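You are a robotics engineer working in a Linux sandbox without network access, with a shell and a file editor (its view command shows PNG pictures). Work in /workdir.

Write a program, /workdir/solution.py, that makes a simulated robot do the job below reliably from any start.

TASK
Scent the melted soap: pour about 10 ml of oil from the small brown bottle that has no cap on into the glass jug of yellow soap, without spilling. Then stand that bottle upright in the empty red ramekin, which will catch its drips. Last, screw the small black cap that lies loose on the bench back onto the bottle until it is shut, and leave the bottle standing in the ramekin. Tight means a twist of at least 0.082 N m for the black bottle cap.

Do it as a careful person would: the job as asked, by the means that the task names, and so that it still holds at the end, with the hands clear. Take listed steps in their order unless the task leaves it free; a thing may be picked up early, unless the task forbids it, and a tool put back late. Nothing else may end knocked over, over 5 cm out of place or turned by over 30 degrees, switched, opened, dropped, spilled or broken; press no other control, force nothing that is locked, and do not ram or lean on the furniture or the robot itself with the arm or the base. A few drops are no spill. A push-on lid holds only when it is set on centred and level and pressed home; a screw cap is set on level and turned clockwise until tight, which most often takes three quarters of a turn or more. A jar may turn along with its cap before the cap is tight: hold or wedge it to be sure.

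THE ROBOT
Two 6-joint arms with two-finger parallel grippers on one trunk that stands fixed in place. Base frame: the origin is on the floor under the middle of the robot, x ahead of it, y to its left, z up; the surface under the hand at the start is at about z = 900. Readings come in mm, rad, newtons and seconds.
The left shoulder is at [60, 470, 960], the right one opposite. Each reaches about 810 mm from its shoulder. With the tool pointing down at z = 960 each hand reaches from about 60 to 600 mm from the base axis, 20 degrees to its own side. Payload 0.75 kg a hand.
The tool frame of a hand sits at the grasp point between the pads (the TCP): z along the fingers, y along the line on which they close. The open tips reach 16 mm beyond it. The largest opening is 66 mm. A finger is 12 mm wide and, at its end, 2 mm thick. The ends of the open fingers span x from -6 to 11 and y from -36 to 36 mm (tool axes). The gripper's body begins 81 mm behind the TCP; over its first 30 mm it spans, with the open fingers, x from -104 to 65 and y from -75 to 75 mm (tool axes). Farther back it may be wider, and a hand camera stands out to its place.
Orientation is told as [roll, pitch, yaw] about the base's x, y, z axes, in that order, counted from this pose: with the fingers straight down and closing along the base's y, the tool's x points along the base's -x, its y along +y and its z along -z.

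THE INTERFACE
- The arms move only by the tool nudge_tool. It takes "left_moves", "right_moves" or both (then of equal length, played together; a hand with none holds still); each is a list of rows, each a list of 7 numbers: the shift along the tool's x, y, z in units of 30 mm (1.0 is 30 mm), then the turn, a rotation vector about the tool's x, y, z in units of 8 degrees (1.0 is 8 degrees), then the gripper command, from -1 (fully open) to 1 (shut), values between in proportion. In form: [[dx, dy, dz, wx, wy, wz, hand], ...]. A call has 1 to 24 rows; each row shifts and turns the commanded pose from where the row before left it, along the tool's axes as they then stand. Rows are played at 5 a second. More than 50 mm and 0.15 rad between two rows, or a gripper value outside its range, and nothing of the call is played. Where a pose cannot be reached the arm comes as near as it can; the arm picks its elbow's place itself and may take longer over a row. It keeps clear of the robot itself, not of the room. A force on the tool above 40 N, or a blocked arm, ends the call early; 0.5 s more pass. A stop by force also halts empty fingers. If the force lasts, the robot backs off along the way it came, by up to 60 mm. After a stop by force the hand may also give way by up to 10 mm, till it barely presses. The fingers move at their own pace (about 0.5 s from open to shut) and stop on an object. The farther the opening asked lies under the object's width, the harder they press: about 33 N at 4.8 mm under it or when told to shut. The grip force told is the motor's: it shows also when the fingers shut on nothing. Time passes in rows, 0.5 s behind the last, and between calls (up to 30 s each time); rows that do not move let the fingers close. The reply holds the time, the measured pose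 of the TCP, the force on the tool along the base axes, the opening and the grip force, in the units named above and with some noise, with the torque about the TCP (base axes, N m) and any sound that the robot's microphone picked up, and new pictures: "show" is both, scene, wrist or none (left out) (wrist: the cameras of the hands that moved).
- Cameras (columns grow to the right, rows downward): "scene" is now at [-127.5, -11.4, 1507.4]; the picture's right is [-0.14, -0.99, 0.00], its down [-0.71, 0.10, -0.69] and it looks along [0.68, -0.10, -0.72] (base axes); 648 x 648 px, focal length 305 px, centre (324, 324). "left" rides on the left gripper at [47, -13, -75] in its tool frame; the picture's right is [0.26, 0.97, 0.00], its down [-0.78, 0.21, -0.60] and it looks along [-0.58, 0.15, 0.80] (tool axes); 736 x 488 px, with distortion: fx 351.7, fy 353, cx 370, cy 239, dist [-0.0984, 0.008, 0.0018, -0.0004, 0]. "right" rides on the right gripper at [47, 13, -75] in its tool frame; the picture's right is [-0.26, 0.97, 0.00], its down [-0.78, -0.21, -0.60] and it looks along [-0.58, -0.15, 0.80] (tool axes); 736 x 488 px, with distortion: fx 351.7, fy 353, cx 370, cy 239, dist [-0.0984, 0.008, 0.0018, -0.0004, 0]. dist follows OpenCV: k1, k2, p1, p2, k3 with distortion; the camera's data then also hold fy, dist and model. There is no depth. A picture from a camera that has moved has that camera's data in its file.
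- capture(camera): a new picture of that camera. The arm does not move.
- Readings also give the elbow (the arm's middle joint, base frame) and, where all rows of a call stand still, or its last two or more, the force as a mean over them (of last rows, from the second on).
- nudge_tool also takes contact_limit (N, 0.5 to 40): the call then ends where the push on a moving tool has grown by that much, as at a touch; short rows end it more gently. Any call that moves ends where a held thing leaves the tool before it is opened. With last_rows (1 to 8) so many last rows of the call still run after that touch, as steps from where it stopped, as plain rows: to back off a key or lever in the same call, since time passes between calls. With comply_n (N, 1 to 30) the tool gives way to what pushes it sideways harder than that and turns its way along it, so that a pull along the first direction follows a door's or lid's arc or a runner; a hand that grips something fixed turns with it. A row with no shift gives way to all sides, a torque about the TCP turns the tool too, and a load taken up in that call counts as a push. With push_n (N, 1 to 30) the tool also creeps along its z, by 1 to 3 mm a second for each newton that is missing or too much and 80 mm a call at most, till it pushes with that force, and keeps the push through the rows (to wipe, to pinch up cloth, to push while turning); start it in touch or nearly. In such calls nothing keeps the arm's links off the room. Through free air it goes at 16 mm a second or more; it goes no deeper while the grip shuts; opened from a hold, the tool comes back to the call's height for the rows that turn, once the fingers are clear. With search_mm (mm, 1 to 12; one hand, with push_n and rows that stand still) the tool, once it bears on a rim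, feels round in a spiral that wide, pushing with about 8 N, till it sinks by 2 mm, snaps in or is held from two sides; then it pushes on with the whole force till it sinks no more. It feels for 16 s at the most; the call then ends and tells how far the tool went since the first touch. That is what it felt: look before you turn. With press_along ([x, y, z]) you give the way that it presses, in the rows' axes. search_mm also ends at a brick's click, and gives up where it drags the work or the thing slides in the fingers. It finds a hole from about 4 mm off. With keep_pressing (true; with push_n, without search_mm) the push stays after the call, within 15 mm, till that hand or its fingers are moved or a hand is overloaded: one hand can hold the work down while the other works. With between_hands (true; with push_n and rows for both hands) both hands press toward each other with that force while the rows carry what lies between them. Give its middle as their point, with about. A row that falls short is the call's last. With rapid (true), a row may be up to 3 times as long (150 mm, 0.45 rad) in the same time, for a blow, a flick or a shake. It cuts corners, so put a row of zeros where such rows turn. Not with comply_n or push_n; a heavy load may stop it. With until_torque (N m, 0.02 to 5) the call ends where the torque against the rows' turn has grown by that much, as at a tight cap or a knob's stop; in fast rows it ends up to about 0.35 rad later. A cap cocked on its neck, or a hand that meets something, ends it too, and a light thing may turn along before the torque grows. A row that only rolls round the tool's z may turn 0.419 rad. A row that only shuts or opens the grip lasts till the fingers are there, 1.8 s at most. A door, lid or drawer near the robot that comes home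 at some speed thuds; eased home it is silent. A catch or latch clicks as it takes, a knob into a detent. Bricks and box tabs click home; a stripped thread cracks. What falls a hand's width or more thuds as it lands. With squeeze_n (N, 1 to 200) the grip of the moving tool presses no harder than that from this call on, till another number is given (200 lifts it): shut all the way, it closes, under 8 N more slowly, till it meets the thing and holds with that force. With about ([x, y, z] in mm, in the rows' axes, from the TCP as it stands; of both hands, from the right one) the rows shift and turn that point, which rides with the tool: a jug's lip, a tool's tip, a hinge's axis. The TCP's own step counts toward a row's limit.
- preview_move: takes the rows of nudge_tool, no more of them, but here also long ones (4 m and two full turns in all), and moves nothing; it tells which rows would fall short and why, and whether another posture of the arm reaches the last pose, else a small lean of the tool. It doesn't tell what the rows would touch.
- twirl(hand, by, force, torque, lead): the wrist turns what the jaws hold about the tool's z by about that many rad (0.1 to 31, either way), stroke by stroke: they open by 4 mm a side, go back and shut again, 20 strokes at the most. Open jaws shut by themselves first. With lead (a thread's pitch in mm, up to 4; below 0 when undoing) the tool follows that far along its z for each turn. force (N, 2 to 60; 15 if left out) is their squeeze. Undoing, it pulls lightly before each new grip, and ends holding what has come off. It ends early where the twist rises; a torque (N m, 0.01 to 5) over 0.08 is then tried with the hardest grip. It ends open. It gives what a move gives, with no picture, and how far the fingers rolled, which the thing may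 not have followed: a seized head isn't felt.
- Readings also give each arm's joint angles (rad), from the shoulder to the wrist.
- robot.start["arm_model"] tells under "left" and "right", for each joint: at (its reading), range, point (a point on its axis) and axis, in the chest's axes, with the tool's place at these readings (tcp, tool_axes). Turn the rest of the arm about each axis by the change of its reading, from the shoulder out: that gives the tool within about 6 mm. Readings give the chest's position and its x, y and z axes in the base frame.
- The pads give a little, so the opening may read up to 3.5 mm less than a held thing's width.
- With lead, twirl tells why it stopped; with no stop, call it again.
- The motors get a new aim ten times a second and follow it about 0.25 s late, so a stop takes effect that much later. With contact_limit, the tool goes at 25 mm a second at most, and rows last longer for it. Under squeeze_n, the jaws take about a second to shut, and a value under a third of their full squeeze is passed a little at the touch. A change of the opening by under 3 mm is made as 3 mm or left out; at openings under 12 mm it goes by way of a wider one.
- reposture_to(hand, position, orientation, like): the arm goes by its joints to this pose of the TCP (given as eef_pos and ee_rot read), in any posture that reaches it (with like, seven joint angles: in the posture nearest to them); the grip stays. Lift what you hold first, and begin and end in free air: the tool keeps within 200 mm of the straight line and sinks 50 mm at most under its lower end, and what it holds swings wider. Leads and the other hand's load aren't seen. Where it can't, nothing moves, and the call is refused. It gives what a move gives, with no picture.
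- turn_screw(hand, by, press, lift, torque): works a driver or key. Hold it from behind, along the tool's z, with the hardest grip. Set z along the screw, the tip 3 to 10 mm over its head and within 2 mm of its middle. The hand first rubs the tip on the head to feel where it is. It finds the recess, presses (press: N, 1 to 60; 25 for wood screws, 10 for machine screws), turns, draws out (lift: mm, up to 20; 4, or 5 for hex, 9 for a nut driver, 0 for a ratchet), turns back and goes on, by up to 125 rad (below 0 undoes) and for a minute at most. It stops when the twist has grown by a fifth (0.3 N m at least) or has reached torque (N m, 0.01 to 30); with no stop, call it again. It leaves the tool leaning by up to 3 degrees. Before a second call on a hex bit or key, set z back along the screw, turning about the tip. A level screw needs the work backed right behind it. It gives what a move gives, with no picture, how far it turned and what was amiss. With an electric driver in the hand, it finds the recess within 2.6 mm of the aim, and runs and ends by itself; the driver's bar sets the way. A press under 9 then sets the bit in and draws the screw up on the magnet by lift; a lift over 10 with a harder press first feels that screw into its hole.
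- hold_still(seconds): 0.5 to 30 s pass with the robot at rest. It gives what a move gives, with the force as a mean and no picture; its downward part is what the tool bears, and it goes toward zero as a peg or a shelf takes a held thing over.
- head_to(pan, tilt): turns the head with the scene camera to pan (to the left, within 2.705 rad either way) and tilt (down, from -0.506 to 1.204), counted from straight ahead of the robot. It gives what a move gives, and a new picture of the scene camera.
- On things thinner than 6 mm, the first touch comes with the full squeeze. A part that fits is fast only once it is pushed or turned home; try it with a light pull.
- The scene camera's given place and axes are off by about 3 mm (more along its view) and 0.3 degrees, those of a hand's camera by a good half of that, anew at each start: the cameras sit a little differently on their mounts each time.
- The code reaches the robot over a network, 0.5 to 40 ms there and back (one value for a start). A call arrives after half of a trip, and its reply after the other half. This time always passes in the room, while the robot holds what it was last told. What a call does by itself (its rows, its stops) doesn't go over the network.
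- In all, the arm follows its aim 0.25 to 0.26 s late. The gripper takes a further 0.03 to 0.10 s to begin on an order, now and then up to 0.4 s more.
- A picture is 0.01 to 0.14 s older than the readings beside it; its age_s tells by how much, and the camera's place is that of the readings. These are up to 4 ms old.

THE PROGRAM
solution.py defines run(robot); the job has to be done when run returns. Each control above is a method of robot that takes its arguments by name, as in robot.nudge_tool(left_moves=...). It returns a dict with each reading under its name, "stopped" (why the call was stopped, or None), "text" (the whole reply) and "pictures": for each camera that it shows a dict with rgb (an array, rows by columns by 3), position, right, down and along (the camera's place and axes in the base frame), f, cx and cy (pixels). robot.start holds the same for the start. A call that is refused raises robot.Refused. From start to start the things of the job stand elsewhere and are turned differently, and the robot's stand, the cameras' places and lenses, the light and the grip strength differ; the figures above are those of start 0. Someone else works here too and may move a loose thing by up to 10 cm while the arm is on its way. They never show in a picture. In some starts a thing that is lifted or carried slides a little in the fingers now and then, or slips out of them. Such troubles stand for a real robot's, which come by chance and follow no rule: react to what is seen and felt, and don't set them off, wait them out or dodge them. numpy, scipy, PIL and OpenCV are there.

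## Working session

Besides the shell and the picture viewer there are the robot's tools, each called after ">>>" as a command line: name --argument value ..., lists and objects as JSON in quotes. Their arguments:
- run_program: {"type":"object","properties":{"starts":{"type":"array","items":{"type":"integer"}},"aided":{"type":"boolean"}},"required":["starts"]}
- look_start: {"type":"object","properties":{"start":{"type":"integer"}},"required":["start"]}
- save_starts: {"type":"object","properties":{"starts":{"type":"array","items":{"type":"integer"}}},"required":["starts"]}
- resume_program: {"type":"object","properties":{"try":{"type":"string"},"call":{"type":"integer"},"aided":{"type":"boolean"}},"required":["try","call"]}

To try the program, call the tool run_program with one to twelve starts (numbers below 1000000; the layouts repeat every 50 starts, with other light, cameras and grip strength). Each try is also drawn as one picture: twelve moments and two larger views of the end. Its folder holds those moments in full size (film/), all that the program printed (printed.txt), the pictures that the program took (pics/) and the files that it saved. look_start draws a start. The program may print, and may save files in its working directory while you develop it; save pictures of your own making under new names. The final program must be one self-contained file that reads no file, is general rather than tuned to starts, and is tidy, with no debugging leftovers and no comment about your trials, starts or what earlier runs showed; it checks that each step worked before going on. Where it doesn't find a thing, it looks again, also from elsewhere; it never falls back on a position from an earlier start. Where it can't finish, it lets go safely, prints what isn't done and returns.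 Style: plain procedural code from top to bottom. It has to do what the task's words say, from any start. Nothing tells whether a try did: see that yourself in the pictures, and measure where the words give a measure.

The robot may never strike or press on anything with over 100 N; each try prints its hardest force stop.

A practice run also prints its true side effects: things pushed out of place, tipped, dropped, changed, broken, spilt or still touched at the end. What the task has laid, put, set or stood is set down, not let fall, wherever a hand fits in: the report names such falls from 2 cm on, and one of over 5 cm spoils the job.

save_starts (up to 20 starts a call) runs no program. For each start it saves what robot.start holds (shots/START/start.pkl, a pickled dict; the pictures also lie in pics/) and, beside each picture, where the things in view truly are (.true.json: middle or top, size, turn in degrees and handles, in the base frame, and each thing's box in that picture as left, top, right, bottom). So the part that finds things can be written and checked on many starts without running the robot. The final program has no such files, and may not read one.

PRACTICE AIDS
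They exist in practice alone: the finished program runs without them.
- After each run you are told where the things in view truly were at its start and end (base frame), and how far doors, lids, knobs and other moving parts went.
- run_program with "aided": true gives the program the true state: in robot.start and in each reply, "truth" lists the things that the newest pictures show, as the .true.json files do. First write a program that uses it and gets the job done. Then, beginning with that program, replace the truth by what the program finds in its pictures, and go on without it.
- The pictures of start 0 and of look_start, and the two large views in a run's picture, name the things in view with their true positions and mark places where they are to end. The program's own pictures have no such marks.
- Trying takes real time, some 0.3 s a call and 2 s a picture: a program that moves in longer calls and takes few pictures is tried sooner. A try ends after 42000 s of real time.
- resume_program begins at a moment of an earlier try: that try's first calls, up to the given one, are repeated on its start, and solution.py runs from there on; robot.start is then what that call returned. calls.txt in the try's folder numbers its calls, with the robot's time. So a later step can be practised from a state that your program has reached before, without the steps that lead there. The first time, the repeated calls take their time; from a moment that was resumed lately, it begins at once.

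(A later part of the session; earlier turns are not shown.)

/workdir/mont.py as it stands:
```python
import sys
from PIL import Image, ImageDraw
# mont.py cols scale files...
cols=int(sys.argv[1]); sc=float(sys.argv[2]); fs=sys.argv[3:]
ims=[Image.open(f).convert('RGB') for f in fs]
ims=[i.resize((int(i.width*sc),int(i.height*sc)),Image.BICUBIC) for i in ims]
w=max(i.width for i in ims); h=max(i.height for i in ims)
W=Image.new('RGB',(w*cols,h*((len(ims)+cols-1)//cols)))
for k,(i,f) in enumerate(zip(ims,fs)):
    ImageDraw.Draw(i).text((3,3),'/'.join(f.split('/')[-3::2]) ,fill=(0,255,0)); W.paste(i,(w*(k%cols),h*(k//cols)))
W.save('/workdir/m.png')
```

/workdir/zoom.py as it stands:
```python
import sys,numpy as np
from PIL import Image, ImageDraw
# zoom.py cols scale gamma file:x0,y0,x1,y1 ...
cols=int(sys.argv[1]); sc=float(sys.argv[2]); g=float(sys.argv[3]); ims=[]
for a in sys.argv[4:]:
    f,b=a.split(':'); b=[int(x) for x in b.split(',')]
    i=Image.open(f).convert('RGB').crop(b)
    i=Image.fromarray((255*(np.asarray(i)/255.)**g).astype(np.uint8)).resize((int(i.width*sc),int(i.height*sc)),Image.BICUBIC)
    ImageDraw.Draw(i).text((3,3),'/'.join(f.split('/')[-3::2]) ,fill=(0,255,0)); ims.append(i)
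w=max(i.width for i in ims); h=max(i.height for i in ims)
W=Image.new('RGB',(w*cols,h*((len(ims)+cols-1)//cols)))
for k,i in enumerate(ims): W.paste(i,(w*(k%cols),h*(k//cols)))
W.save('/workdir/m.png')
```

View /workdir/m.png

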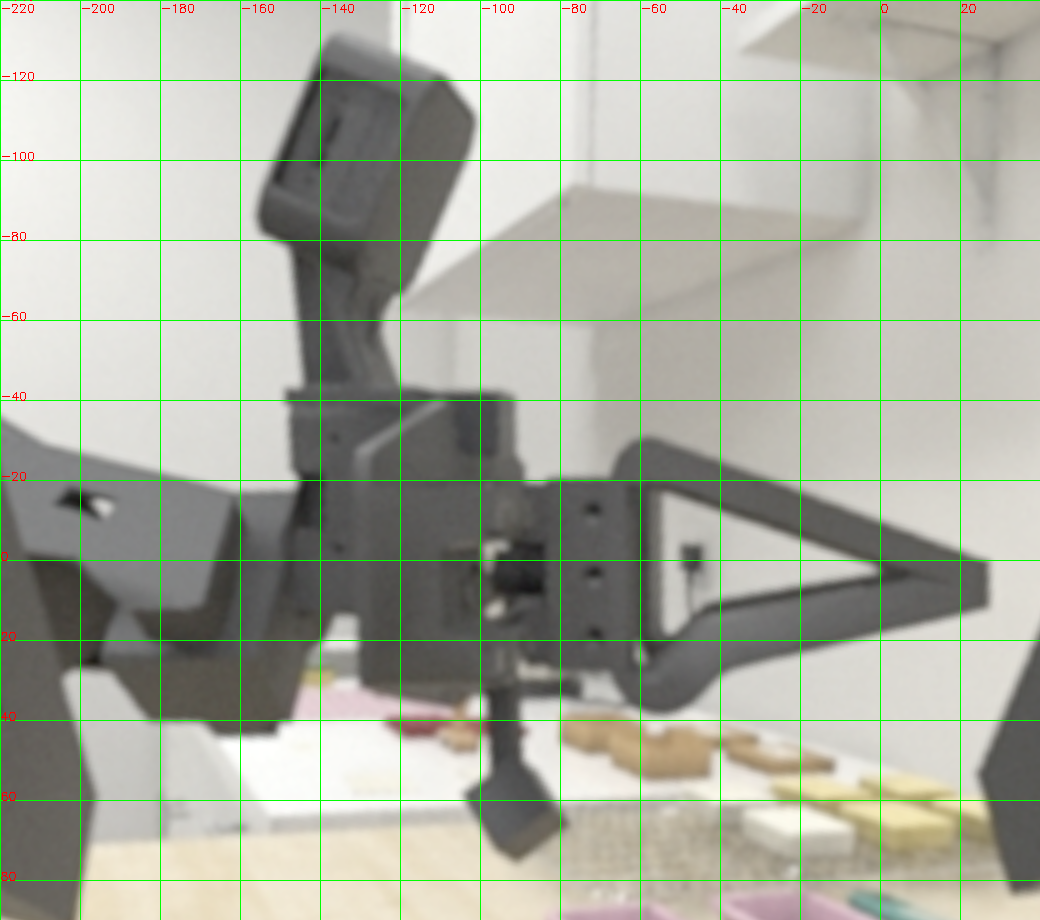

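```bash
cd /workdir; cat > dev/lib1.py <<'E'
import numpy as np, pickle, cv2
from scipy.spatial.transform import Rotation as Rot
R0=np.diag([-1.,1.,-1.]); UP=np.array([0,0,1.])
SH={'left':np.array([60.,470,960]),'right':np.array([60.,-470,960])}
class S: pass
st=S()
LOG=[]
def note(r,tag=''):
    if 'left_eef_pos' in r: st.last=r
    if 'truth' in r: st.truth=r['truth']
    LOG.append((tag,{k:v for k,v in r.items() if k!='pictures'},{c:{k:v for k,v in p.items() if k!='rgb'} for c,p in r.get('pictures',{}).items()},{h:st.cmd[h].copy() for h in st.cmd},{h:pose(h) for h in SH}))
    if tag!='start':
        for c,p in r.get('pictures',{}).items(): cv2.imwrite(f'L{len(LOG)-1:03d}_{c}.png',p['rgb'][...,::-1])
    return r
def save(): pickle.dump(LOG,open('log.pkl','wb'))
def pose(h,r=None):
    r=r or st.last
    return np.array(r[h+'_eef_pos'],float),Rot.from_euler('xyz',r[h+'_ee_rot']).as_matrix()@R0
def bearing(h,p): 
    d=np.array(p[:2])-SH[h][:2]; return np.degrees(np.arctan2(d[1],d[0]))
def axes(h,c):
    return Rot.from_euler('ZYX',[bearing(h,c),-c[3],c[5]],degrees=True).as_matrix()@R0@Rot.from_euler('z',c[4],degrees=True).as_matrix()
def params(h,p,R):
    M=Rot.from_euler('z',-bearing(h,p),degrees=True).as_matrix()@R@R0
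    a,b,c=Rot.from_matrix(M).as_euler('YXZ',degrees=True)
    return np.r_[p,-a,-c,b]
def meas(h): return params(h,*pose(h))
def init(robot):
    st.robot=robot; st.last=robot.start
    st.cmd={h:meas(h) for h in SH}; st.grip={h:1-2*min(66,robot.start[h+'_finger_gap'])/66 for h in SH}
    for h in SH:
        if robot.start[h+'_finger_gap']>64: st.grip[h]=-1
        if robot.start[h+'_grip_force']>5: st.grip[h]=1
    note(robot.start,'start')
def polar(h,c):
    return np.r_[bearing(h,c),np.linalg.norm(c[:2]-SH[h][:2]),c[2:]]
def unpolar(h,k):
    a=np.radians(k[0]); return np.r_[SH[h][:2]+k[1]*np.array([np.cos(a),np.sin(a)]),k[2:]]
def rows_to(h,c,step=30,turn=7):
    c0=st.cmd[h]; k0,k1=polar(h,c0),polar(h,c)
    d=k1-k0
    n=max(1,int(np.ceil(max(np.linalg.norm([np.radians(d[0])*max(k0[1],k1[1]),d[1],d[2]])/step,(abs(d[0])+np.linalg.norm(d[3:]))/turn))))
    rows=[]
    for i in range(1,n+1):
        c1=unpolar(h,k0+d*i/n); Ra=axes(h,c0)
        rows.append([float(x) for x in np.r_[Ra.T@(c1[:3]-c0[:3])/30,Rot.from_matrix(Ra.T@axes(h,c1)).as_rotvec(degrees=True)/8,st.grip[h]]]); c0=c1
    st.cmd[h]=c0
    return rows
def play(h,rows,show=None,**kw):
    for i in range(0,len(rows),24):
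        k=dict(kw)
        if show and i+24>=len(rows): k['show']=show
        r=note(st.robot.nudge_tool(**{h+'_moves':rows[i:i+24]},**k),'go')
        ex=[x for x in r['text'].split('\n') if not x.startswith(('left_','right_','chest','head','clock','left joints','right joints','stops so'))]
        if ex: print('   !',ex)
        if r['stopped'] or 'out of reach' in r['text']:
            st.cmd[h]=meas(h); break
    rep(h); return r
def go(h,p=None,tilt=None,roll=None,lean=None,show=None,step=30,turn=7,**kw):
    c=st.cmd[h].copy()
    if p is not None: c[:3]=p
    for i,v in ((3,tilt),(4,roll),(5,lean)):
        if v is not None: c[i]=v
    return play(h,rows_to(h,c,step,turn),show,**kw)
def rep(h):
    m=meas(h); r=st.last
    print(f"#{len(LOG)-1} t={r['clock']:.1f} {h[0]} m={m.round(1)} err={(m-st.cmd[h]).round(1)} F={r[h+'_force']} T={r[h+'_wrist_torque']} gap={r[h+'_finger_gap']} gf={r[h+'_grip_force']} q5={r[h+'_joint angles'][4:]}")
def settle(h,p,n=2,show=None,tol=1.):
    for i in range(n):
        e=p-meas(h)[:3]
        if np.linalg.norm(e)<tol: break
        r=go(h,st.cmd[h][:3]+e)
    if show: cap(h)
def grip(h,g,n=3,show=None,**kw):
    st.grip[h]=g
    return play(h,[[0,0,0,0,0,0,g]]*n,show,**kw)
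def cap(c): return note(st.robot.capture(camera=c),'cap '+c)
def truth(name):
    for t in st.truth:
        if name in t['name']: return t
def tr(name):
    t=truth(name); return t and (t['centre'],'yaw',t['yaw'],'tilt',t['tilt'],t['foot_top_z'],{k:v for k,v in t.items() if k not in('name','centre','yaw','tilt','foot_top_z','size','box')})
np.set_printoptions(suppress=True,linewidth=200)
E
cat > dev/e3.py <<'E'
def run(robot):
    init(robot)
    b=np.array(truth('oil bottle')['centre']); b[2]=900; j=np.array([647,-56,1009.])
    h='right'
    p=b+[0,0,44]
    go(h,p+[0,0,120],50,0,0,show='wrist')
    go(h,p+[0,0,50]); settle(h,p+[0,0,50],1,show=1)
    go(h,p,step=15); settle(h,p,2,show=1)
    grip(h,1,4,show='wrist')
    go(h,p+[0,0,150],show='wrist')
    print(tr('oil bottle'))
    u=np.array([-np.cos(np.radians(40)),0,-np.sin(np.radians(40))])
    mouth=j+[-22,0,40]
    go('left',[500,70,1060],54,0,0,show='wrist')
    for roll in [0,30,50,65,75]+list(range(80,125,3))+[90,60,0]:
        c=np.r_[mouth,70,roll,0]
        lift=max(0,(70-roll)*.9)
        go(h,mouth+[0,0,lift]-axes(h,c)@u*35,70,roll,0,show='wrist')
        print(roll,np.degrees(np.arccos((pose(h)[1]@u)[2])).round(1),tr('oil bottle'),tr('jug'))
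        if roll>=75: cap('left')
    cap('scene')
    save()
E
cat dev/lib1.py dev/e3.py > solution.py
```

```text
(no output)
```

>>> run_program --starts '[0]' --aided true

```text
start 0: the program ran to its end; ended at 44 s after 52 calls; force stops 0; side effects: lemongrass oil is still touched; picture: runs/006_start0/film.png
truly, at the start (base frame, mm): lemongrass oil bottle middle [419.0, -6.0, 939.0], turned 117.0 degrees; glass measuring jug middle [653.0, -74.0, 954.0], turned 109.0 degrees; ramekin middle [402.0, 101.0, 923.0], turned -22.0 degrees; microwave time dial middle [613.0, 615.0, 1046.0], turned to 0.0 degrees (shut 0.0, open 330.0); kitchen scale tare button middle [538.0, 320.0, 919.0], slid to -0.0 (shut 0.0, open 2.0); soap mould middle [605.0, -458.0, 914.0], turned -87.0 degrees; microwave start button middle [623.0, 594.0, 946.0], slid to -0.0 (shut 0.0, open 2.0); soap mould middle [599.0, -333.0, 914.0], turned -87.0 degrees; kitchen scale middle [621.0, 379.0, 909.0], turned -87.0 degrees; microwave stop button middle [621.0, 638.0, 946.0], slid to -0.0 (shut 0.0, open 2.0); black bottle cap middle [537.0, -190.0, 908.0], turned -87.0 degrees
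truly, at the end (base frame, mm): lemongrass oil bottle middle [603.0, -18.0, 1038.0], turned 107.0 degrees; glass measuring jug middle [678.0, -98.0, 959.0], turned 113.0 degrees; ramekin middle [453.0, 167.0, 923.0], turned -22.0 degrees; stirring spoon middle [689.0, -75.0, 964.0], turned 171.0 degrees; small dish middle [736.0, 112.0, 916.0], turned -87.0 degrees; black bottle cap middle [537.0, -190.0, 908.0], turned -87.0 degrees; teaspoon middle [668.0, 221.0, 907.0], turned 8.0 degrees; wooden spatula middle [865.0, -15.0, 906.0], turned -85.0 degrees; soap mould middle [599.0, -333.0, 914.0], turned -87.0 degrees; soap mould middle [699.0, -328.0, 914.0], turned -87.0 degrees; kitchen scale middle [621.0, 379.0, 909.0], turned -87.0 degrees; black bottle cap middle [963.0, 29.0, 974.0], turned -97.0 degrees; alcohol spray bottle middle [856.0, -271.0, 961.0], turned -87.0 degrees; lavender oil bottle middle [963.0, 29.0, 939.0], turned -97.0 degrees; black bottle cap middle [968.0, -86.0, 974.0], turned -81.0 degrees; melting jug middle [878.0, 236.0, 972.0], turned -57.0 degrees
truly, parts that move: microwave time dial turns from 0 (shut) to 330 (open) degrees: 0 at the start, 0 to 0 on the way, 0 at the end; kitchen scale tare button slides from 0 (shut) to 2 (open) mm: -0 at the start, -0 to -0 on the way, -0 at the end; microwave start button slides from 0 (shut) to 2 (open) mm: -0 at the start, -0 to -0 on the way, -0 at the end; microwave stop button slides from 0 (shut) to 2 (open) mm: -0 at the start, -0 to -0 on the way, -0 at the end; spray button slides from 0 (shut) to 6 (open) mm: -0 at the start, -0 to -0 on the way, -0 at the end
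[-1.2  0.7 -7.5 -0.9 -0.8  0. ] F=[-20.9, -15.8, -3.9] T=[0.12, -0.39, 0.04] gap=27.2 gf=32.7 q5=[-0.003, 0.25, 1.96]
113 92.3 ([599.0, 7.0, 1053.0], 'yaw', -3.0, 'tilt', 89, [1029.0, 1077.0], {}) ([653.0, -74.0, 954.0], 'yaw', 109.0, 'tilt', 0, [900.0, 1009.0], {'handles': [[687.0, -171.0, 966.0]]})
#42 t=36.4 r m=[ 630.2  -21.3 1045.4   69.2  115.3   -0.3] err=[-0.9  0.4 -6.9 -0.8 -0.7 -0.3] F=[-20.3, -16.4, -4.3] T=[0.32, -0.24, -0.01] gap=27.2 gf=33.3 q5=[-0.021, 0.253, 2.033]
116 94.4 ([601.0, 7.0, 1055.0], 'yaw', -6.0, 'tilt', 91, [1031.0, 1079.0], {}) ([653.0, -74.0, 954.0], 'yaw', 109.0, 'tilt', 0, [900.0, 1009.0], {'handles': [[687.0, -171.0, 966.0]]})
#44 t=37.3 r m=[ 630.4  -21.6 1045.3   69.1  118.3   -0.1] err=[-1.4  0.4 -8.2 -0.9 -0.7 -0.1] F=[-19.1, -14.6, -4.2] T=[0.19, -0.23, 0.03] gap=27.2 gf=32.6 q5=[-0.01, 0.255, 2.075]
119 96.3 ([601.0, 6.0, 1056.0], 'yaw', -8.0, 'tilt', 93, [1030.0, 1081.0], {}) ([653.0, -74.0, 954.0], 'yaw', 109.0, 'tilt', 0, [900.0, 1009.0], {'handles': [[687.0, -171.0, 966.0]]})
#46 t=38.1 r m=[ 630.6  -22.  1046.    69.   121.2   -0.1] err=[-1.9  0.3 -8.7 -1.  -0.8 -0.1] F=[-20.4, -14.2, -4.3] T=[0.12, -0.31, 0.01] gap=27.2 gf=32.8 q5=[-0.003, 0.26, 2.119]
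122 98.0 ([602.0, 6.0, 1057.0], 'yaw', -11.0, 'tilt', 95, [1030.0, 1083.0], {}) ([653.0, -74.0, 954.0], 'yaw', 109.0, 'tilt', 0, [900.0, 1009.0], {'handles': [[687.0, -171.0, 966.0]]})
#48 t=39.8 r m=[ 628.9  -23.4 1030.9   68.9   90.1   -0.1] err=[  2.7  -1.5 -10.4  -1.1   0.1  -0.1] F=[7.6, 6.1, 3.7] T=[-0.28, 0.26, -0.02] gap=27.2 gf=32.0 q5=[-0.009, 0.215, 1.58]
90 76.6 ([597.0, 5.0, 1037.0], 'yaw', 25.0, 'tilt', 73, [1003.0, 1071.0], {}) ([653.0, -74.0, 954.0], 'yaw', 109.0, 'tilt', 0, [900.0, 1009.0], {'handles': [[687.0, -171.0, 966.0]]})
#50 t=41.4 r m=[ 618.9  -13.6 1029.4   69.7   60.8   -0. ] err=[-5.7 13.9 -8.3 -0.3  0.8 -0. ] F=[15.1, 18.9, 5.7] T=[-0.2, 0.16, -0.14] gap=27.2 gf=32.2 q5=[0.003, 0.18, 1.054]
60 54.9 ([586.0, 13.0, 1031.0], 'yaw', 70.0, 'tilt', 51, [990.0, 1071.0], {}) ([653.0, -74.0, 954.0], 'yaw', 110.0, 'tilt', 0, [900.0, 1009.0], {'handles': [[688.0, -172.0, 966.0]]})
#51 t=44.0 r m=[ 629.9  -35.2 1040.6   66.9    0.5   -0. ] err=[ -4.8  13.7 -38.5  -3.1   0.5  -0. ] F=[2.4, 8.5, -6.9] T=[0.32, -0.18, 0.0] gap=27.2 gf=32.0 q5=[-0.003, 0.283, 0.012]
0 16.9 ([603.0, -17.0, 1038.0], 'yaw', 107.0, 'tilt', 19, [995.0, 1081.0], {}) ([678.0, -98.0, 959.0], 'yaw', 113.0, 'tilt', 10, [883.0, 1034.0], {'handles': [[719.0, -193.0, 954.0]]})
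```

```bash
cd /workdir; cut -c1-200 runs/006_start0/printed.txt | head -48; ls runs/006_start0 | tr '\n' ' '; P=runs/006_start0; python3 mont.py 3 0.8 $P/L001_right.png $P/L004_right.png $P/L008_right.png $P/L009_right.png $P/L010_right.png $P/L011_left.png
```

```text
#1 t=5.0 r m=[ 420.4  -10.6 1058.6   48.9   -0.5   -0.1] err=[ 1.4 -4.6 -5.4 -1.1 -0.5 -0.1] F=[-9.8, -12.6, -3.2] T=[-0.33, 0.13, -0.04] gap=65.9 gf=0.0 q5=[-0.007, 0.572, -0.003]
#2 t=6.1 r m=[419.9  -7.9 996.4  49.8  -0.6  -0.1] err=[ 0.9 -1.9  2.4 -0.2 -0.6 -0.1] F=[1.7, 0.5, 5.1] T=[-0.23, 0.24, -0.04] gap=65.9 gf=0.1 q5=[-0.007, 0.36, -0.003]
#3 t=6.9 r m=[419.7  -6.7 992.1  49.6  -0.5  -0.2] err=[ 1.6 -2.6  0.5 -0.4 -0.5 -0.2] F=[-0.8, -2.5, 5.3] T=[-0.26, 0.29, -0.03] gap=65.9 gf=0.0 q5=[-0.014, 0.353, 0.005]
#5 t=8.2 r m=[420.8  -8.  946.8  49.9  -0.7  -0.1] err=[ 1.8 -2.   2.8 -0.1 -0.7 -0.1] F=[1.9, 1.3, 5.1] T=[-0.23, 0.25, -0.05] gap=65.9 gf=0.0 q5=[-0.01, 0.215, -0.002]
#6 t=9.0 r m=[420.5  -7.  942.2  49.9  -0.6  -0.2] err=[ 3.3 -3.   1.  -0.1 -0.6 -0.2] F=[3.3, 0.2, 5.2] T=[-0.26, 0.26, -0.05] gap=65.9 gf=0.1 q5=[-0.028, 0.204, 0.017]
#7 t=9.8 r m=[418.8  -5.7 942.4  49.9  -0.4  -0.5] err=[ 3.1 -2.7 -0.6 -0.1 -0.4 -0.5] F=[0.8, -0.3, 3.9] T=[0.08, 0.06, 0.0] gap=65.9 gf=0.0 q5=[-0.044, 0.204, 0.037]
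#9 t=11.6 r m=[417.4  -4.9 942.   49.8  -0.2  -0.3] err=[ 1.7 -1.9 -1.  -0.2 -0.2 -0.3] F=[-0.2, -0.5, 3.0] T=[0.24, -0.24, 0.08] gap=27.2 gf=32.5 q5=[-0.038, 0.206, 0.035]
#10 t=13.4 r m=[ 421.1   -3.3 1063.8   47.    -0.5   -0.6] err=[  2.1   2.7 -30.2  -3.   -0.5  -0.6] F=[0.0, 1.0, -8.5] T=[0.19, -0.24, -0.01] gap=27.2 gf=33.1 q5=[-0.024, 0.654, 0.014]
([403.0, 2.0, 1065.0], 'yaw', 120.0, 'tilt', 8, [1023.0, 1106.0], {})
#11 t=17.9 l m=[ 497.4   74.7 1054.8   52.7    0.5    0.3] err=[-2.6  4.7 -5.2 -1.3  0.5  0.3] F=[-13.0, 11.9, -3.5] T=[0.24, 0.29, 0.01] gap=65.9 gf=0.0 q5=[-0.019, 0.457, 0.01]
#12 t=20.1 r m=[ 631.1  -49.3 1068.    68.3   -0.4   -0.4] err=[ -3.6  -0.4 -11.1  -1.7  -0.4  -0.4] F=[-16.7, -13.5, -3.1] T=[-0.12, 0.38, 0.03] gap=27.2 gf=33.1 q5=[-0.026, 0.293, 0.017]
0 18.3 ([605.0, -32.0, 1066.0], 'yaw', 107.0, 'tilt', 21, [1022.0, 1109.0], {}) ([653.0, -74.0, 954.0], 'yaw', 109.0, 'tilt', 0, [900.0, 1009.0], {'handles': [[687.0, -171.0, 966.0]]})
#13 t=21.8 r m=[ 629.5  -38.4 1051.5   69.5   29.5   -0.2] err=[ 1.8 -1.  -4.  -0.5 -0.5 -0.2] F=[1.0, -1.0, 3.6] T=[-0.12, 0.24, -0.02] gap=27.2 gf=32.5 q5=[-0.023, 0.227, 0.538]
30 31.8 ([600.0, -16.0, 1050.0], 'yaw', 95.0, 'tilt', 29, [1005.0, 1094.0], {}) ([653.0, -74.0, 954.0], 'yaw', 109.0, 'tilt', 0, [900.0, 1009.0], {'handles': [[687.0, -171.0, 966.0]]})
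#14 t=23.0 r m=[ 628.1  -34.  1046.9   70.3   49.1   -0.2] err=[ 2.9 -3.6  3.8  0.3 -0.9 -0.2] F=[3.0, 2.8, 6.6] T=[-0.26, 0.26, 0.0] gap=27.2 gf=33.3 q5=[-0.016, 0.194, 0.871]
50 46.4 ([597.0, -8.0, 1047.0], 'yaw', 81.0, 'tilt', 43, [1006.0, 1088.0], {}) ([653.0, -74.0, 954.0], 'yaw', 109.0, 'tilt', 0, [900.0, 1009.0], {'handles': [[687.0, -171.0, 966.0]]})
#15 t=24.3 r m=[ 625.5  -27.5 1033.    69.7   64.3   -0.3] err=[ 0.9 -1.3 -2.2 -0.3 -0.7 -0.3] F=[-7.5, -7.1, 3.8] T=[-0.31, 0.39, 0.0] gap=27.2 gf=32.7 q5=[-0.033, 0.182, 1.154]
65 57.6 ([593.0, 0.0, 1035.0], 'yaw', 64.0, 'tilt', 53, [995.0, 1075.0], {}) ([653.0, -74.0, 954.0], 'yaw', 109.0, 'tilt', 0, [900.0, 1009.0], {'handles': [[687.0, -171.0, 966.0]]})
#16 t=25.3 r m=[ 626.8  -27.3 1032.2   69.5   74.2   -0.3] err=[ 2.  -3.3 -2.6 -0.5 -0.8 -0.3] F=[-17.5, -14.6, -1.8] T=[0.01, -0.24, 0.07] gap=27.2 gf=32.8 q5=[-0.033, 0.183, 1.325]
75 65.0 ([594.0, 1.0, 1035.0], 'yaw', 50.0, 'tilt', 61, [997.0, 1074.0], {}) ([653.0, -74.0, 954.0], 'yaw', 109.0, 'tilt', 0, [900.0, 1009.0], {'handles': [[687.0, -171.0, 966.0]]})
#18 t=26.1 r m=[ 626.5  -26.  1030.4   69.3   79.4   -0.3] err=[ 1.3 -2.9 -6.5 -0.7 -0.6 -0.3] F=[-18.2, -14.5, -3.1] T=[0.14, -0.23, 0.0] gap=27.2 gf=32.9 q5=[-0.028, 0.188, 1.412]
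80 68.9 ([594.0, 2.0, 1035.0], 'yaw', 41.0, 'tilt', 65, [998.0, 1072.0], {}) ([653.0, -74.0, 954.0], 'yaw', 109.0, 'tilt', 0, [900.0, 1009.0], {'handles': [[687.0, -171.0, 966.0]]})
#20 t=26.9 r m=[ 625.8  -24.9 1030.4   69.3   82.5   -0.4] err=[ 0.4 -2.2 -7.8 -0.7 -0.5 -0.4] F=[-18.8, -16.8, -3.7] T=[0.26, -0.28, 0.02] gap=27.2 gf=32.9 q5=[-0.04, 0.192, 1.48]
83 71.2 ([594.0, 4.0, 1035.0], 'yaw', 37.0, 'tilt', 67, [999.0, 1071.0], {}) ([653.0, -74.0, 954.0], 'yaw', 109.0, 'tilt', 0, [900.0, 1009.0], {'handles': [[687.0, -171.0, 966.0]]})
#22 t=27.9 r m=[ 625.7  -23.6 1031.3   69.    85.6   -0.2] err=[-0.  -1.3 -8.2 -1.  -0.4 -0.2] F=[-17.5, -15.6, -2.1] T=[-0.08, 0.22, 0.03] gap=27.2 gf=33.2 q5=[-0.012, 0.204, 1.508]
86 73.4 ([594.0, 4.0, 1036.0], 'yaw', 32.0, 'tilt', 69, [1001.0, 1072.0], {}) ([653.0, -74.0, 954.0], 'yaw', 109.0, 'tilt', 0, [900.0, 1009.0], {'handles': [[687.0, -171.0, 966.0]]})
#24 t=28.7 r m=[ 627.2  -24.  1033.1   69.1   88.3   -0.4] err=[ 1.1 -2.  -7.8 -0.9 -0.7 -0.4] F=[-18.3, -16.1, -2.1] T=[0.15, -0.28, 0.04] gap=27.2 gf=32.5 q5=[-0.04, 0.206, 1.58]
89 75.4 ([595.0, 5.0, 1039.0], 'yaw', 27.0, 'tilt', 72, [1005.0, 1073.0], {}) ([653.0, -74.0, 954.0], 'yaw', 109.0, 'tilt', 0, [900.0, 1009.0], {'handles': [[687.0, -171.0, 966.0]]})
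#26 t=29.6 r m=[ 626.4  -22.7 1033.3   69.    91.1   -0.1] err=[-0.1 -1.  -8.9 -1.  -0.9 -0.1] F=[-14.3, -10.3, -1.1] T=[-0.31, 0.21, 0.03] gap=27.2 gf=33.2 q5=[-0.009, 0.211, 1.599]
92 77.5 ([595.0, 5.0, 1039.0], 'yaw', 23.0, 'tilt', 74, [1006.0, 1073.0], {}) ([653.0, -74.0, 954.0], 'yaw', 109.0, 'tilt', 0, [900.0, 1009.0], {'handles': [[687.0, -171.0, 966.0]]})
#28 t=30.4 r m=[ 626.6  -22.7 1035.2   69.    94.1   -0.1] err=[-0.3 -1.2 -8.3 -1.  -0.9 -0.1] F=[-19.3, -15.6, -3.7] T=[0.11, -0.3, 0.01] gap=27.2 gf=33.0 q5=[-0.009, 0.216, 1.651]
95 79.7 ([595.0, 6.0, 1042.0], 'yaw', 19.0, 'tilt', 76, [1010.0, 1074.0], {}) ([653.0, -74.0, 954.0], 'yaw', 109.0, 'tilt', 0, [900.0, 1009.0], {'handles': [[687.0, -171.0, 966.0]]})
#30 t=31.2 r m=[ 627.2  -22.1 1037.1   69.1   97.3   -0.1] err=[-0.2 -0.8 -7.7 -0.9 -0.7 -0.1] F=[-20.6, -14.5, -3.6] T=[0.15, -0.31, 0.01] gap=27.2 gf=32.9 q5=[-0.003, 0.222, 1.702]
98 82.0 ([596.0, 6.0, 1044.0], 'yaw', 15.0, 'tilt', 78, [1013.0, 1075.0], {}) ([653.0, -74.0, 954.0], 'yaw', 109.0, 'tilt', 0, [900.0, 1009.0], {'handles': [[687.0, -171.0, 966.0]]})
#32 t=32.2 r m=[ 627.6  -21.1 1038.7   69.2  100.5    0. ] err=[-0.3  0.1 -7.4 -0.8 -0.5  0. ] F=[-20.0, -17.3, -4.5] T=[0.26, -0.26, 0.0] gap=27.2 gf=33.3 q5=[0.003, 0.227, 1.749]
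101 84.4 ([597.0, 7.0, 1046.0], 'yaw', 10.0, 'tilt', 81, [1017.0, 1076.0], {}) ([653.0, -74.0, 954.0], 'yaw', 109.0, 'tilt', 0, [900.0, 1009.0], {'handles': [[687.0, -171.0, 966.0]]})
#34 t=33.0 r m=[ 627.8  -21.2 1039.7   69.2  103.3   -0. ] err=[-0.7  0.  -7.7 -0.8 -0.7 -0. ] F=[-20.7, -14.6, -4.4] T=[0.14, -0.37, 0.02] gap=27.2 gf=32.9 q5=[0.002, 0.232, 1.801]
104 86.3 ([597.0, 7.0, 1048.0], 'yaw', 7.0, 'tilt', 83, [1020.0, 1076.0], {}) ([653.0, -74.0, 954.0], 'yaw', 109.0, 'tilt', 0, [900.0, 1009.0], {'handles': [[687.0, -171.0, 966.0]]})
#36 t=33.8 r m=[ 628.5  -21.7 1040.7   69.1  106.6   -0.1] err=[-0.6 -0.5 -8.  -0.9 -0.4 -0.1] F=[-19.5, -15.8, -3.6] T=[0.22, -0.12, 0.0] gap=27.2 gf=32.7 q5=[-0.009, 0.241, 1.868]
107 88.5 ([598.0, 7.0, 1049.0], 'yaw', 3.0, 'tilt', 85, [1023.0, 1076.0], {}) ([653.0, -74.0, 954.0], 'yaw', 109.0, 'tilt', 0, [900.0, 1009.0], {'handles': [[687.0, -171.0, 966.0]]})
#38 t=34.7 r m=[ 628.6  -21.7 1040.7   69.   109.3   -0.2] err=[-1.1 -0.4 -9.2 -1.  -0.7 -0.2] F=[-16.9, -13.5, -2.6] T=[-0.22, 0.26, -0.01] gap=27.2 gf=32.9 q5=[-0.012, 0.241, 1.918]
110 90.3 ([599.0, 7.0, 1050.0], 'yaw', 0.0, 'tilt', 87, [1024.0, 1075.0], {}) ([653.0, -74.0, 954.0], 'yaw', 109.0, 'tilt', 0, [900.0, 1009.0], {'handles': [[687.0, -171.0, 966.0]]})
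#40 t=35.5 r m=[ 629.2  -20.8 1043.6   69.1  112.2    0. ] err=[-1.2  0.7 -7.5 -0.9 -0.8  0. ] F=[-20.9, -15.8, -3.9] T=[0.12, -0.39, 0.04] gap=27.2 gf=32.7 q5=[-0.003, 0.25, 1.96]
113 92.3 ([599.0, 7.0, 1053.0], 'yaw', -3.0, 'tilt', 89, [1029.0, 1077.0], {}) ([653.0, -74.0, 954.0], 'yaw', 109.0, 'tilt', 0, [900.0, 1009.0], {'handles': [[687.0, -171.0, 966.0]]})
#42 t=36.4 r m=[ 630.2  -21.3 1045.4   69.2  115.3   -0.3] err=[-0.9  0.4 -6.9 -0.8 -0.7 -0.3] F=[-20.3, -16.4, -4.3] T=[0.32, -0.24, -0.01] gap=27.2 gf=33.3 q5=[-0.021, 0.253, 2.033]
116 94.4 ([601.0, 7.0, 1055.0], 'yaw', -6.0, 'tilt', 91, [1031.0, 1079.0], {}) ([653.0, -74.0, 954.0], 'yaw', 109.0, 'tilt', 0, [900.0, 1009.0], {'handles': [[687.0, -171.0, 966.0]]})
#44 t=37.3 r m=[ 630.4  -21.6 1045.3   69.1  118.3   -0.1] err=[-1.4  0.4 -8.2 -0.9 -0.7 -0.1] F=[-19.1, -14.6, -4.2] T=[0.19, -0.23, 0.03] gap=27.2 gf=32.6 q5=[-0.01, 0.255, 2.075]
119 96.3 ([601.0, 6.0, 1056.0], 'yaw', -8.0, 'tilt', 93, [1030.0, 1081.0], {}) ([653.0, -74.0, 954.0], 'yaw', 109.0, 'tilt', 0, [900.0, 1009.0], {'handles': [[687.0, -171.0, 966.0]]})
L001_right.png L004_right.png L008_right.png L009_right.png L010_right.png L011_left.png L012_right.png L013_right.png L014_right.png L015_right.png L016_right.png L017_left.png L018_right.png L019_left.png L020_right.png L021_left.png L022_right.png L023_left.png L024_right.png L025_left.png L026_right.png L027_left.png L028_right.png L029_left.png L030_right.png L031_left.png L032_right.png L033_left.png L034_right.png L035_left.png L036_right.png L037_left.png L038_right.png L039_left.png L040_right.png L041_left.png L042_right.png L043_left.png L044_right.png L045_left.png L046_right.png L047_left.png L048_right.png L049_left.png L050_right.png L051_right.png L052_scene.png calls.txt film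 film.png log.pkl pics printed.txt solution.py 
```

View /workdir/m.png

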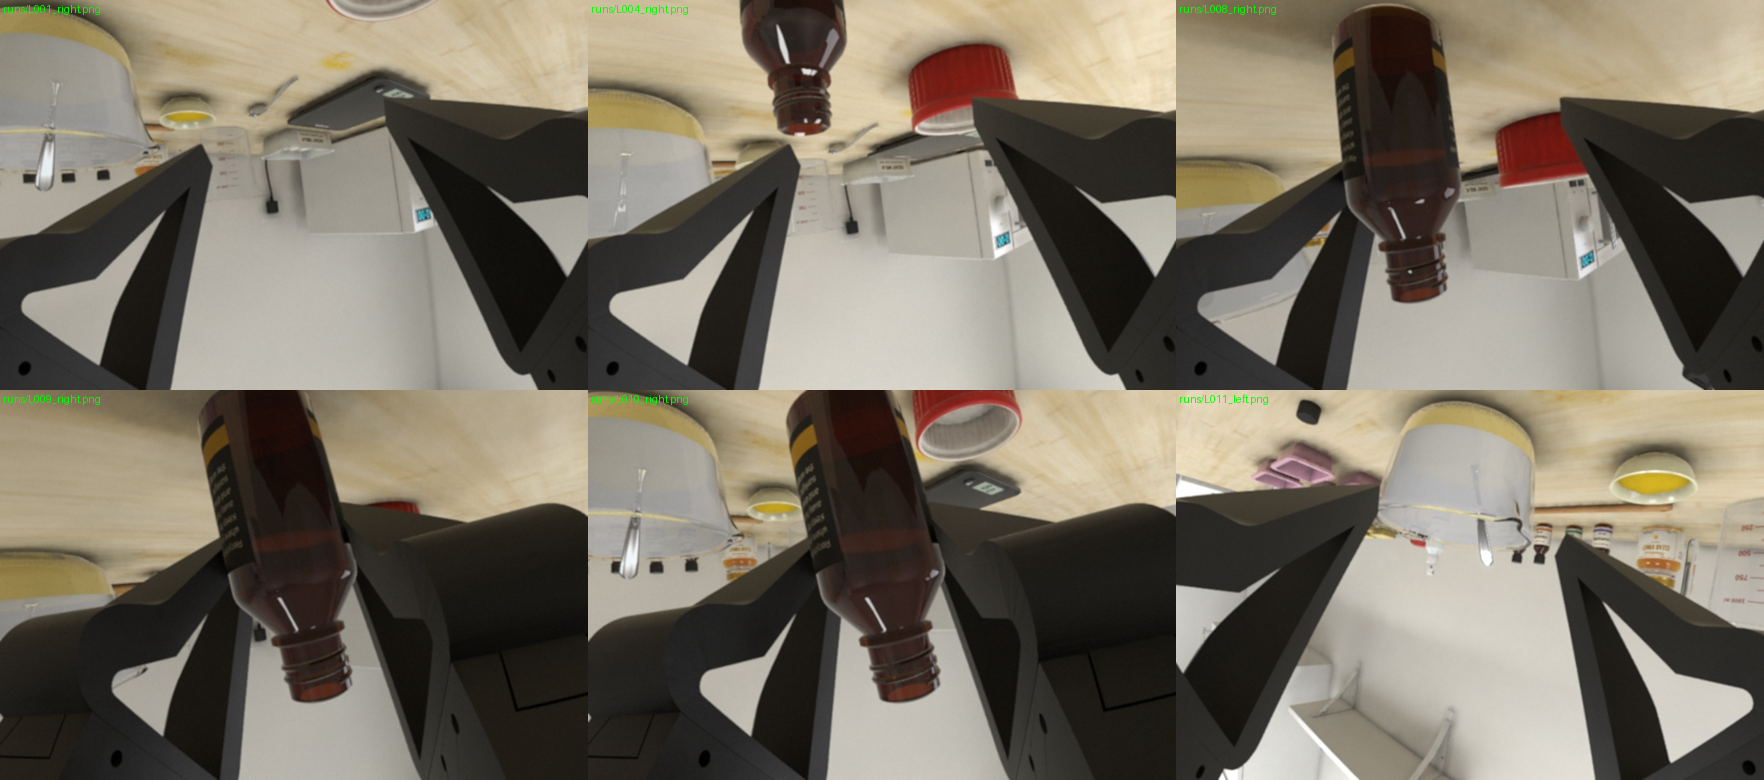

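```bash
cd /workdir; P=runs/006_start0; python3 zoom.py 5 1.3 0.7 $(for i in 016 020 024 026 028 030 032 034 036 038 040 042 044 046 048; do echo $P/L${i}_right.png:250,200,520,488; done)
```

```text
(no output)
```

View /workdir/m.png

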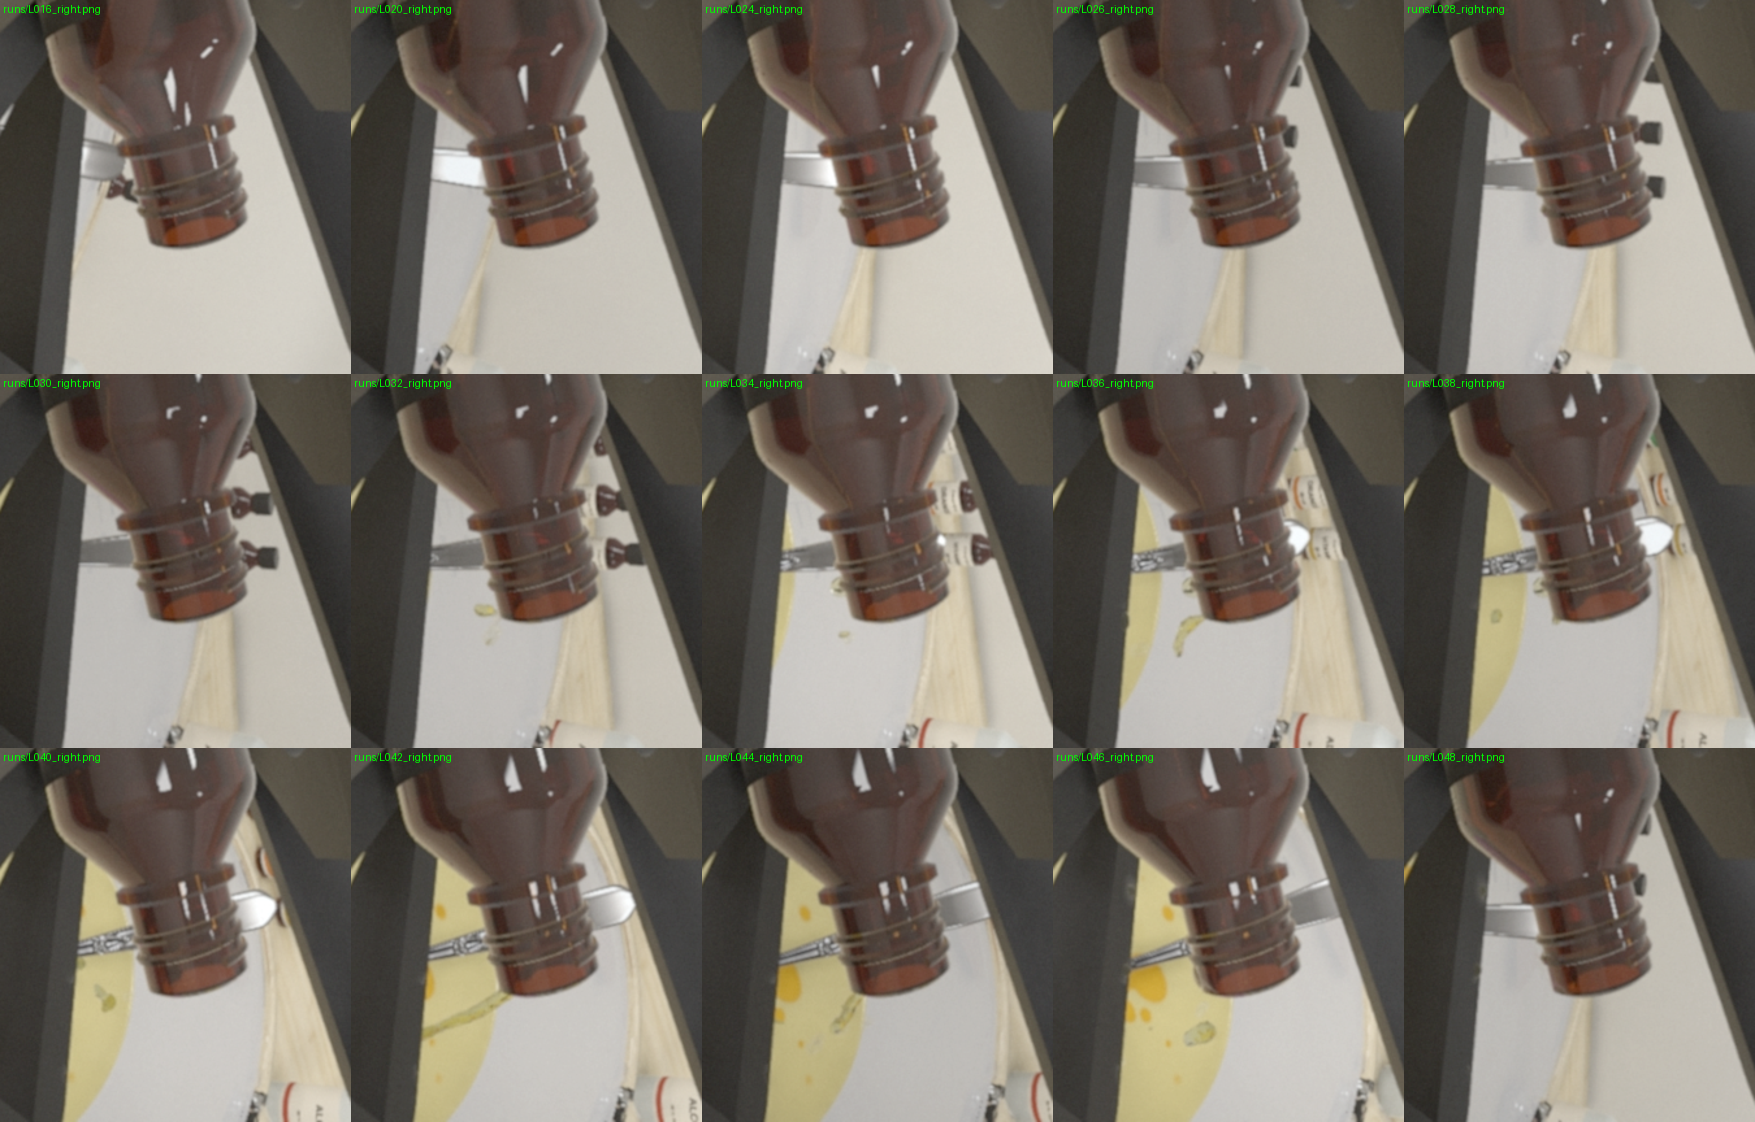

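```bash
cd /workdir; P=runs/006_start0; python3 zoom.py 5 1.3 0.8 $(for i in 021 027 029 031 033 035 037 039 041 045; do echo $P/L${i}_left.png:230,20,500,300; done); cp m.png m2.png
```

```text
(no output)
```

View /workdir/m2.png

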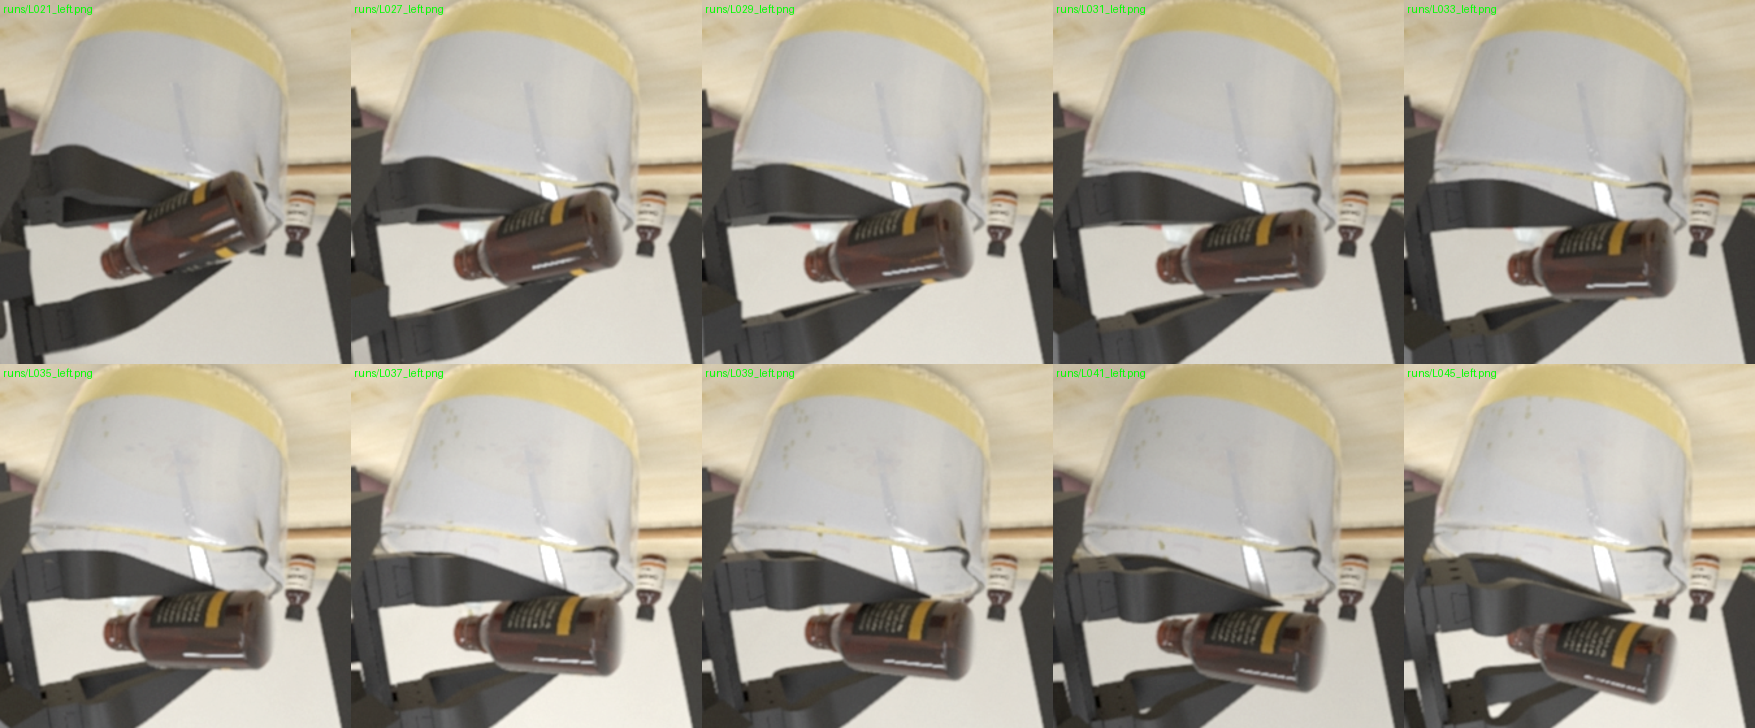

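```bash
cd /workdir; cat > boost.py <<'E'
import sys,numpy as np,cv2
# boost.py cols scale gain box files
cols=int(sys.argv[1]); sc=float(sys.argv[2]); g=float(sys.argv[3]); b=[int(x) for x in sys.argv[4].split(',')]; ims=[]
for f in sys.argv[5:]:
    i=cv2.imread(f)[b[1]:b[3],b[0]:b[2]].astype(np.float32)
    i=cv2.GaussianBlur(i,(0,0),0.8)
    i=np.clip((i-12)*g,0,255).astype(np.uint8); i=cv2.resize(i,None,fx=sc,fy=sc,interpolation=cv2.INTER_CUBIC)
    cv2.putText(i,f.split('/')[-1][:6],(3,12),0,.45,(0,255,0)); ims.append(i)
while len(ims)%cols: ims.append(ims[0]*0)
cv2.imwrite('/workdir/m.png',np.vstack([np.hstack(ims[i:i+cols]) for i in range(0,len(ims),cols)]))
E
P=runs/006_start0; python3 boost.py 6 1.2 4 240,0,470,400 $(for i in 010 012 013 014 015 016 022 028 032 040 046 051; do echo $P/L${i}_right.png; done)
```

```text
(no output)
```

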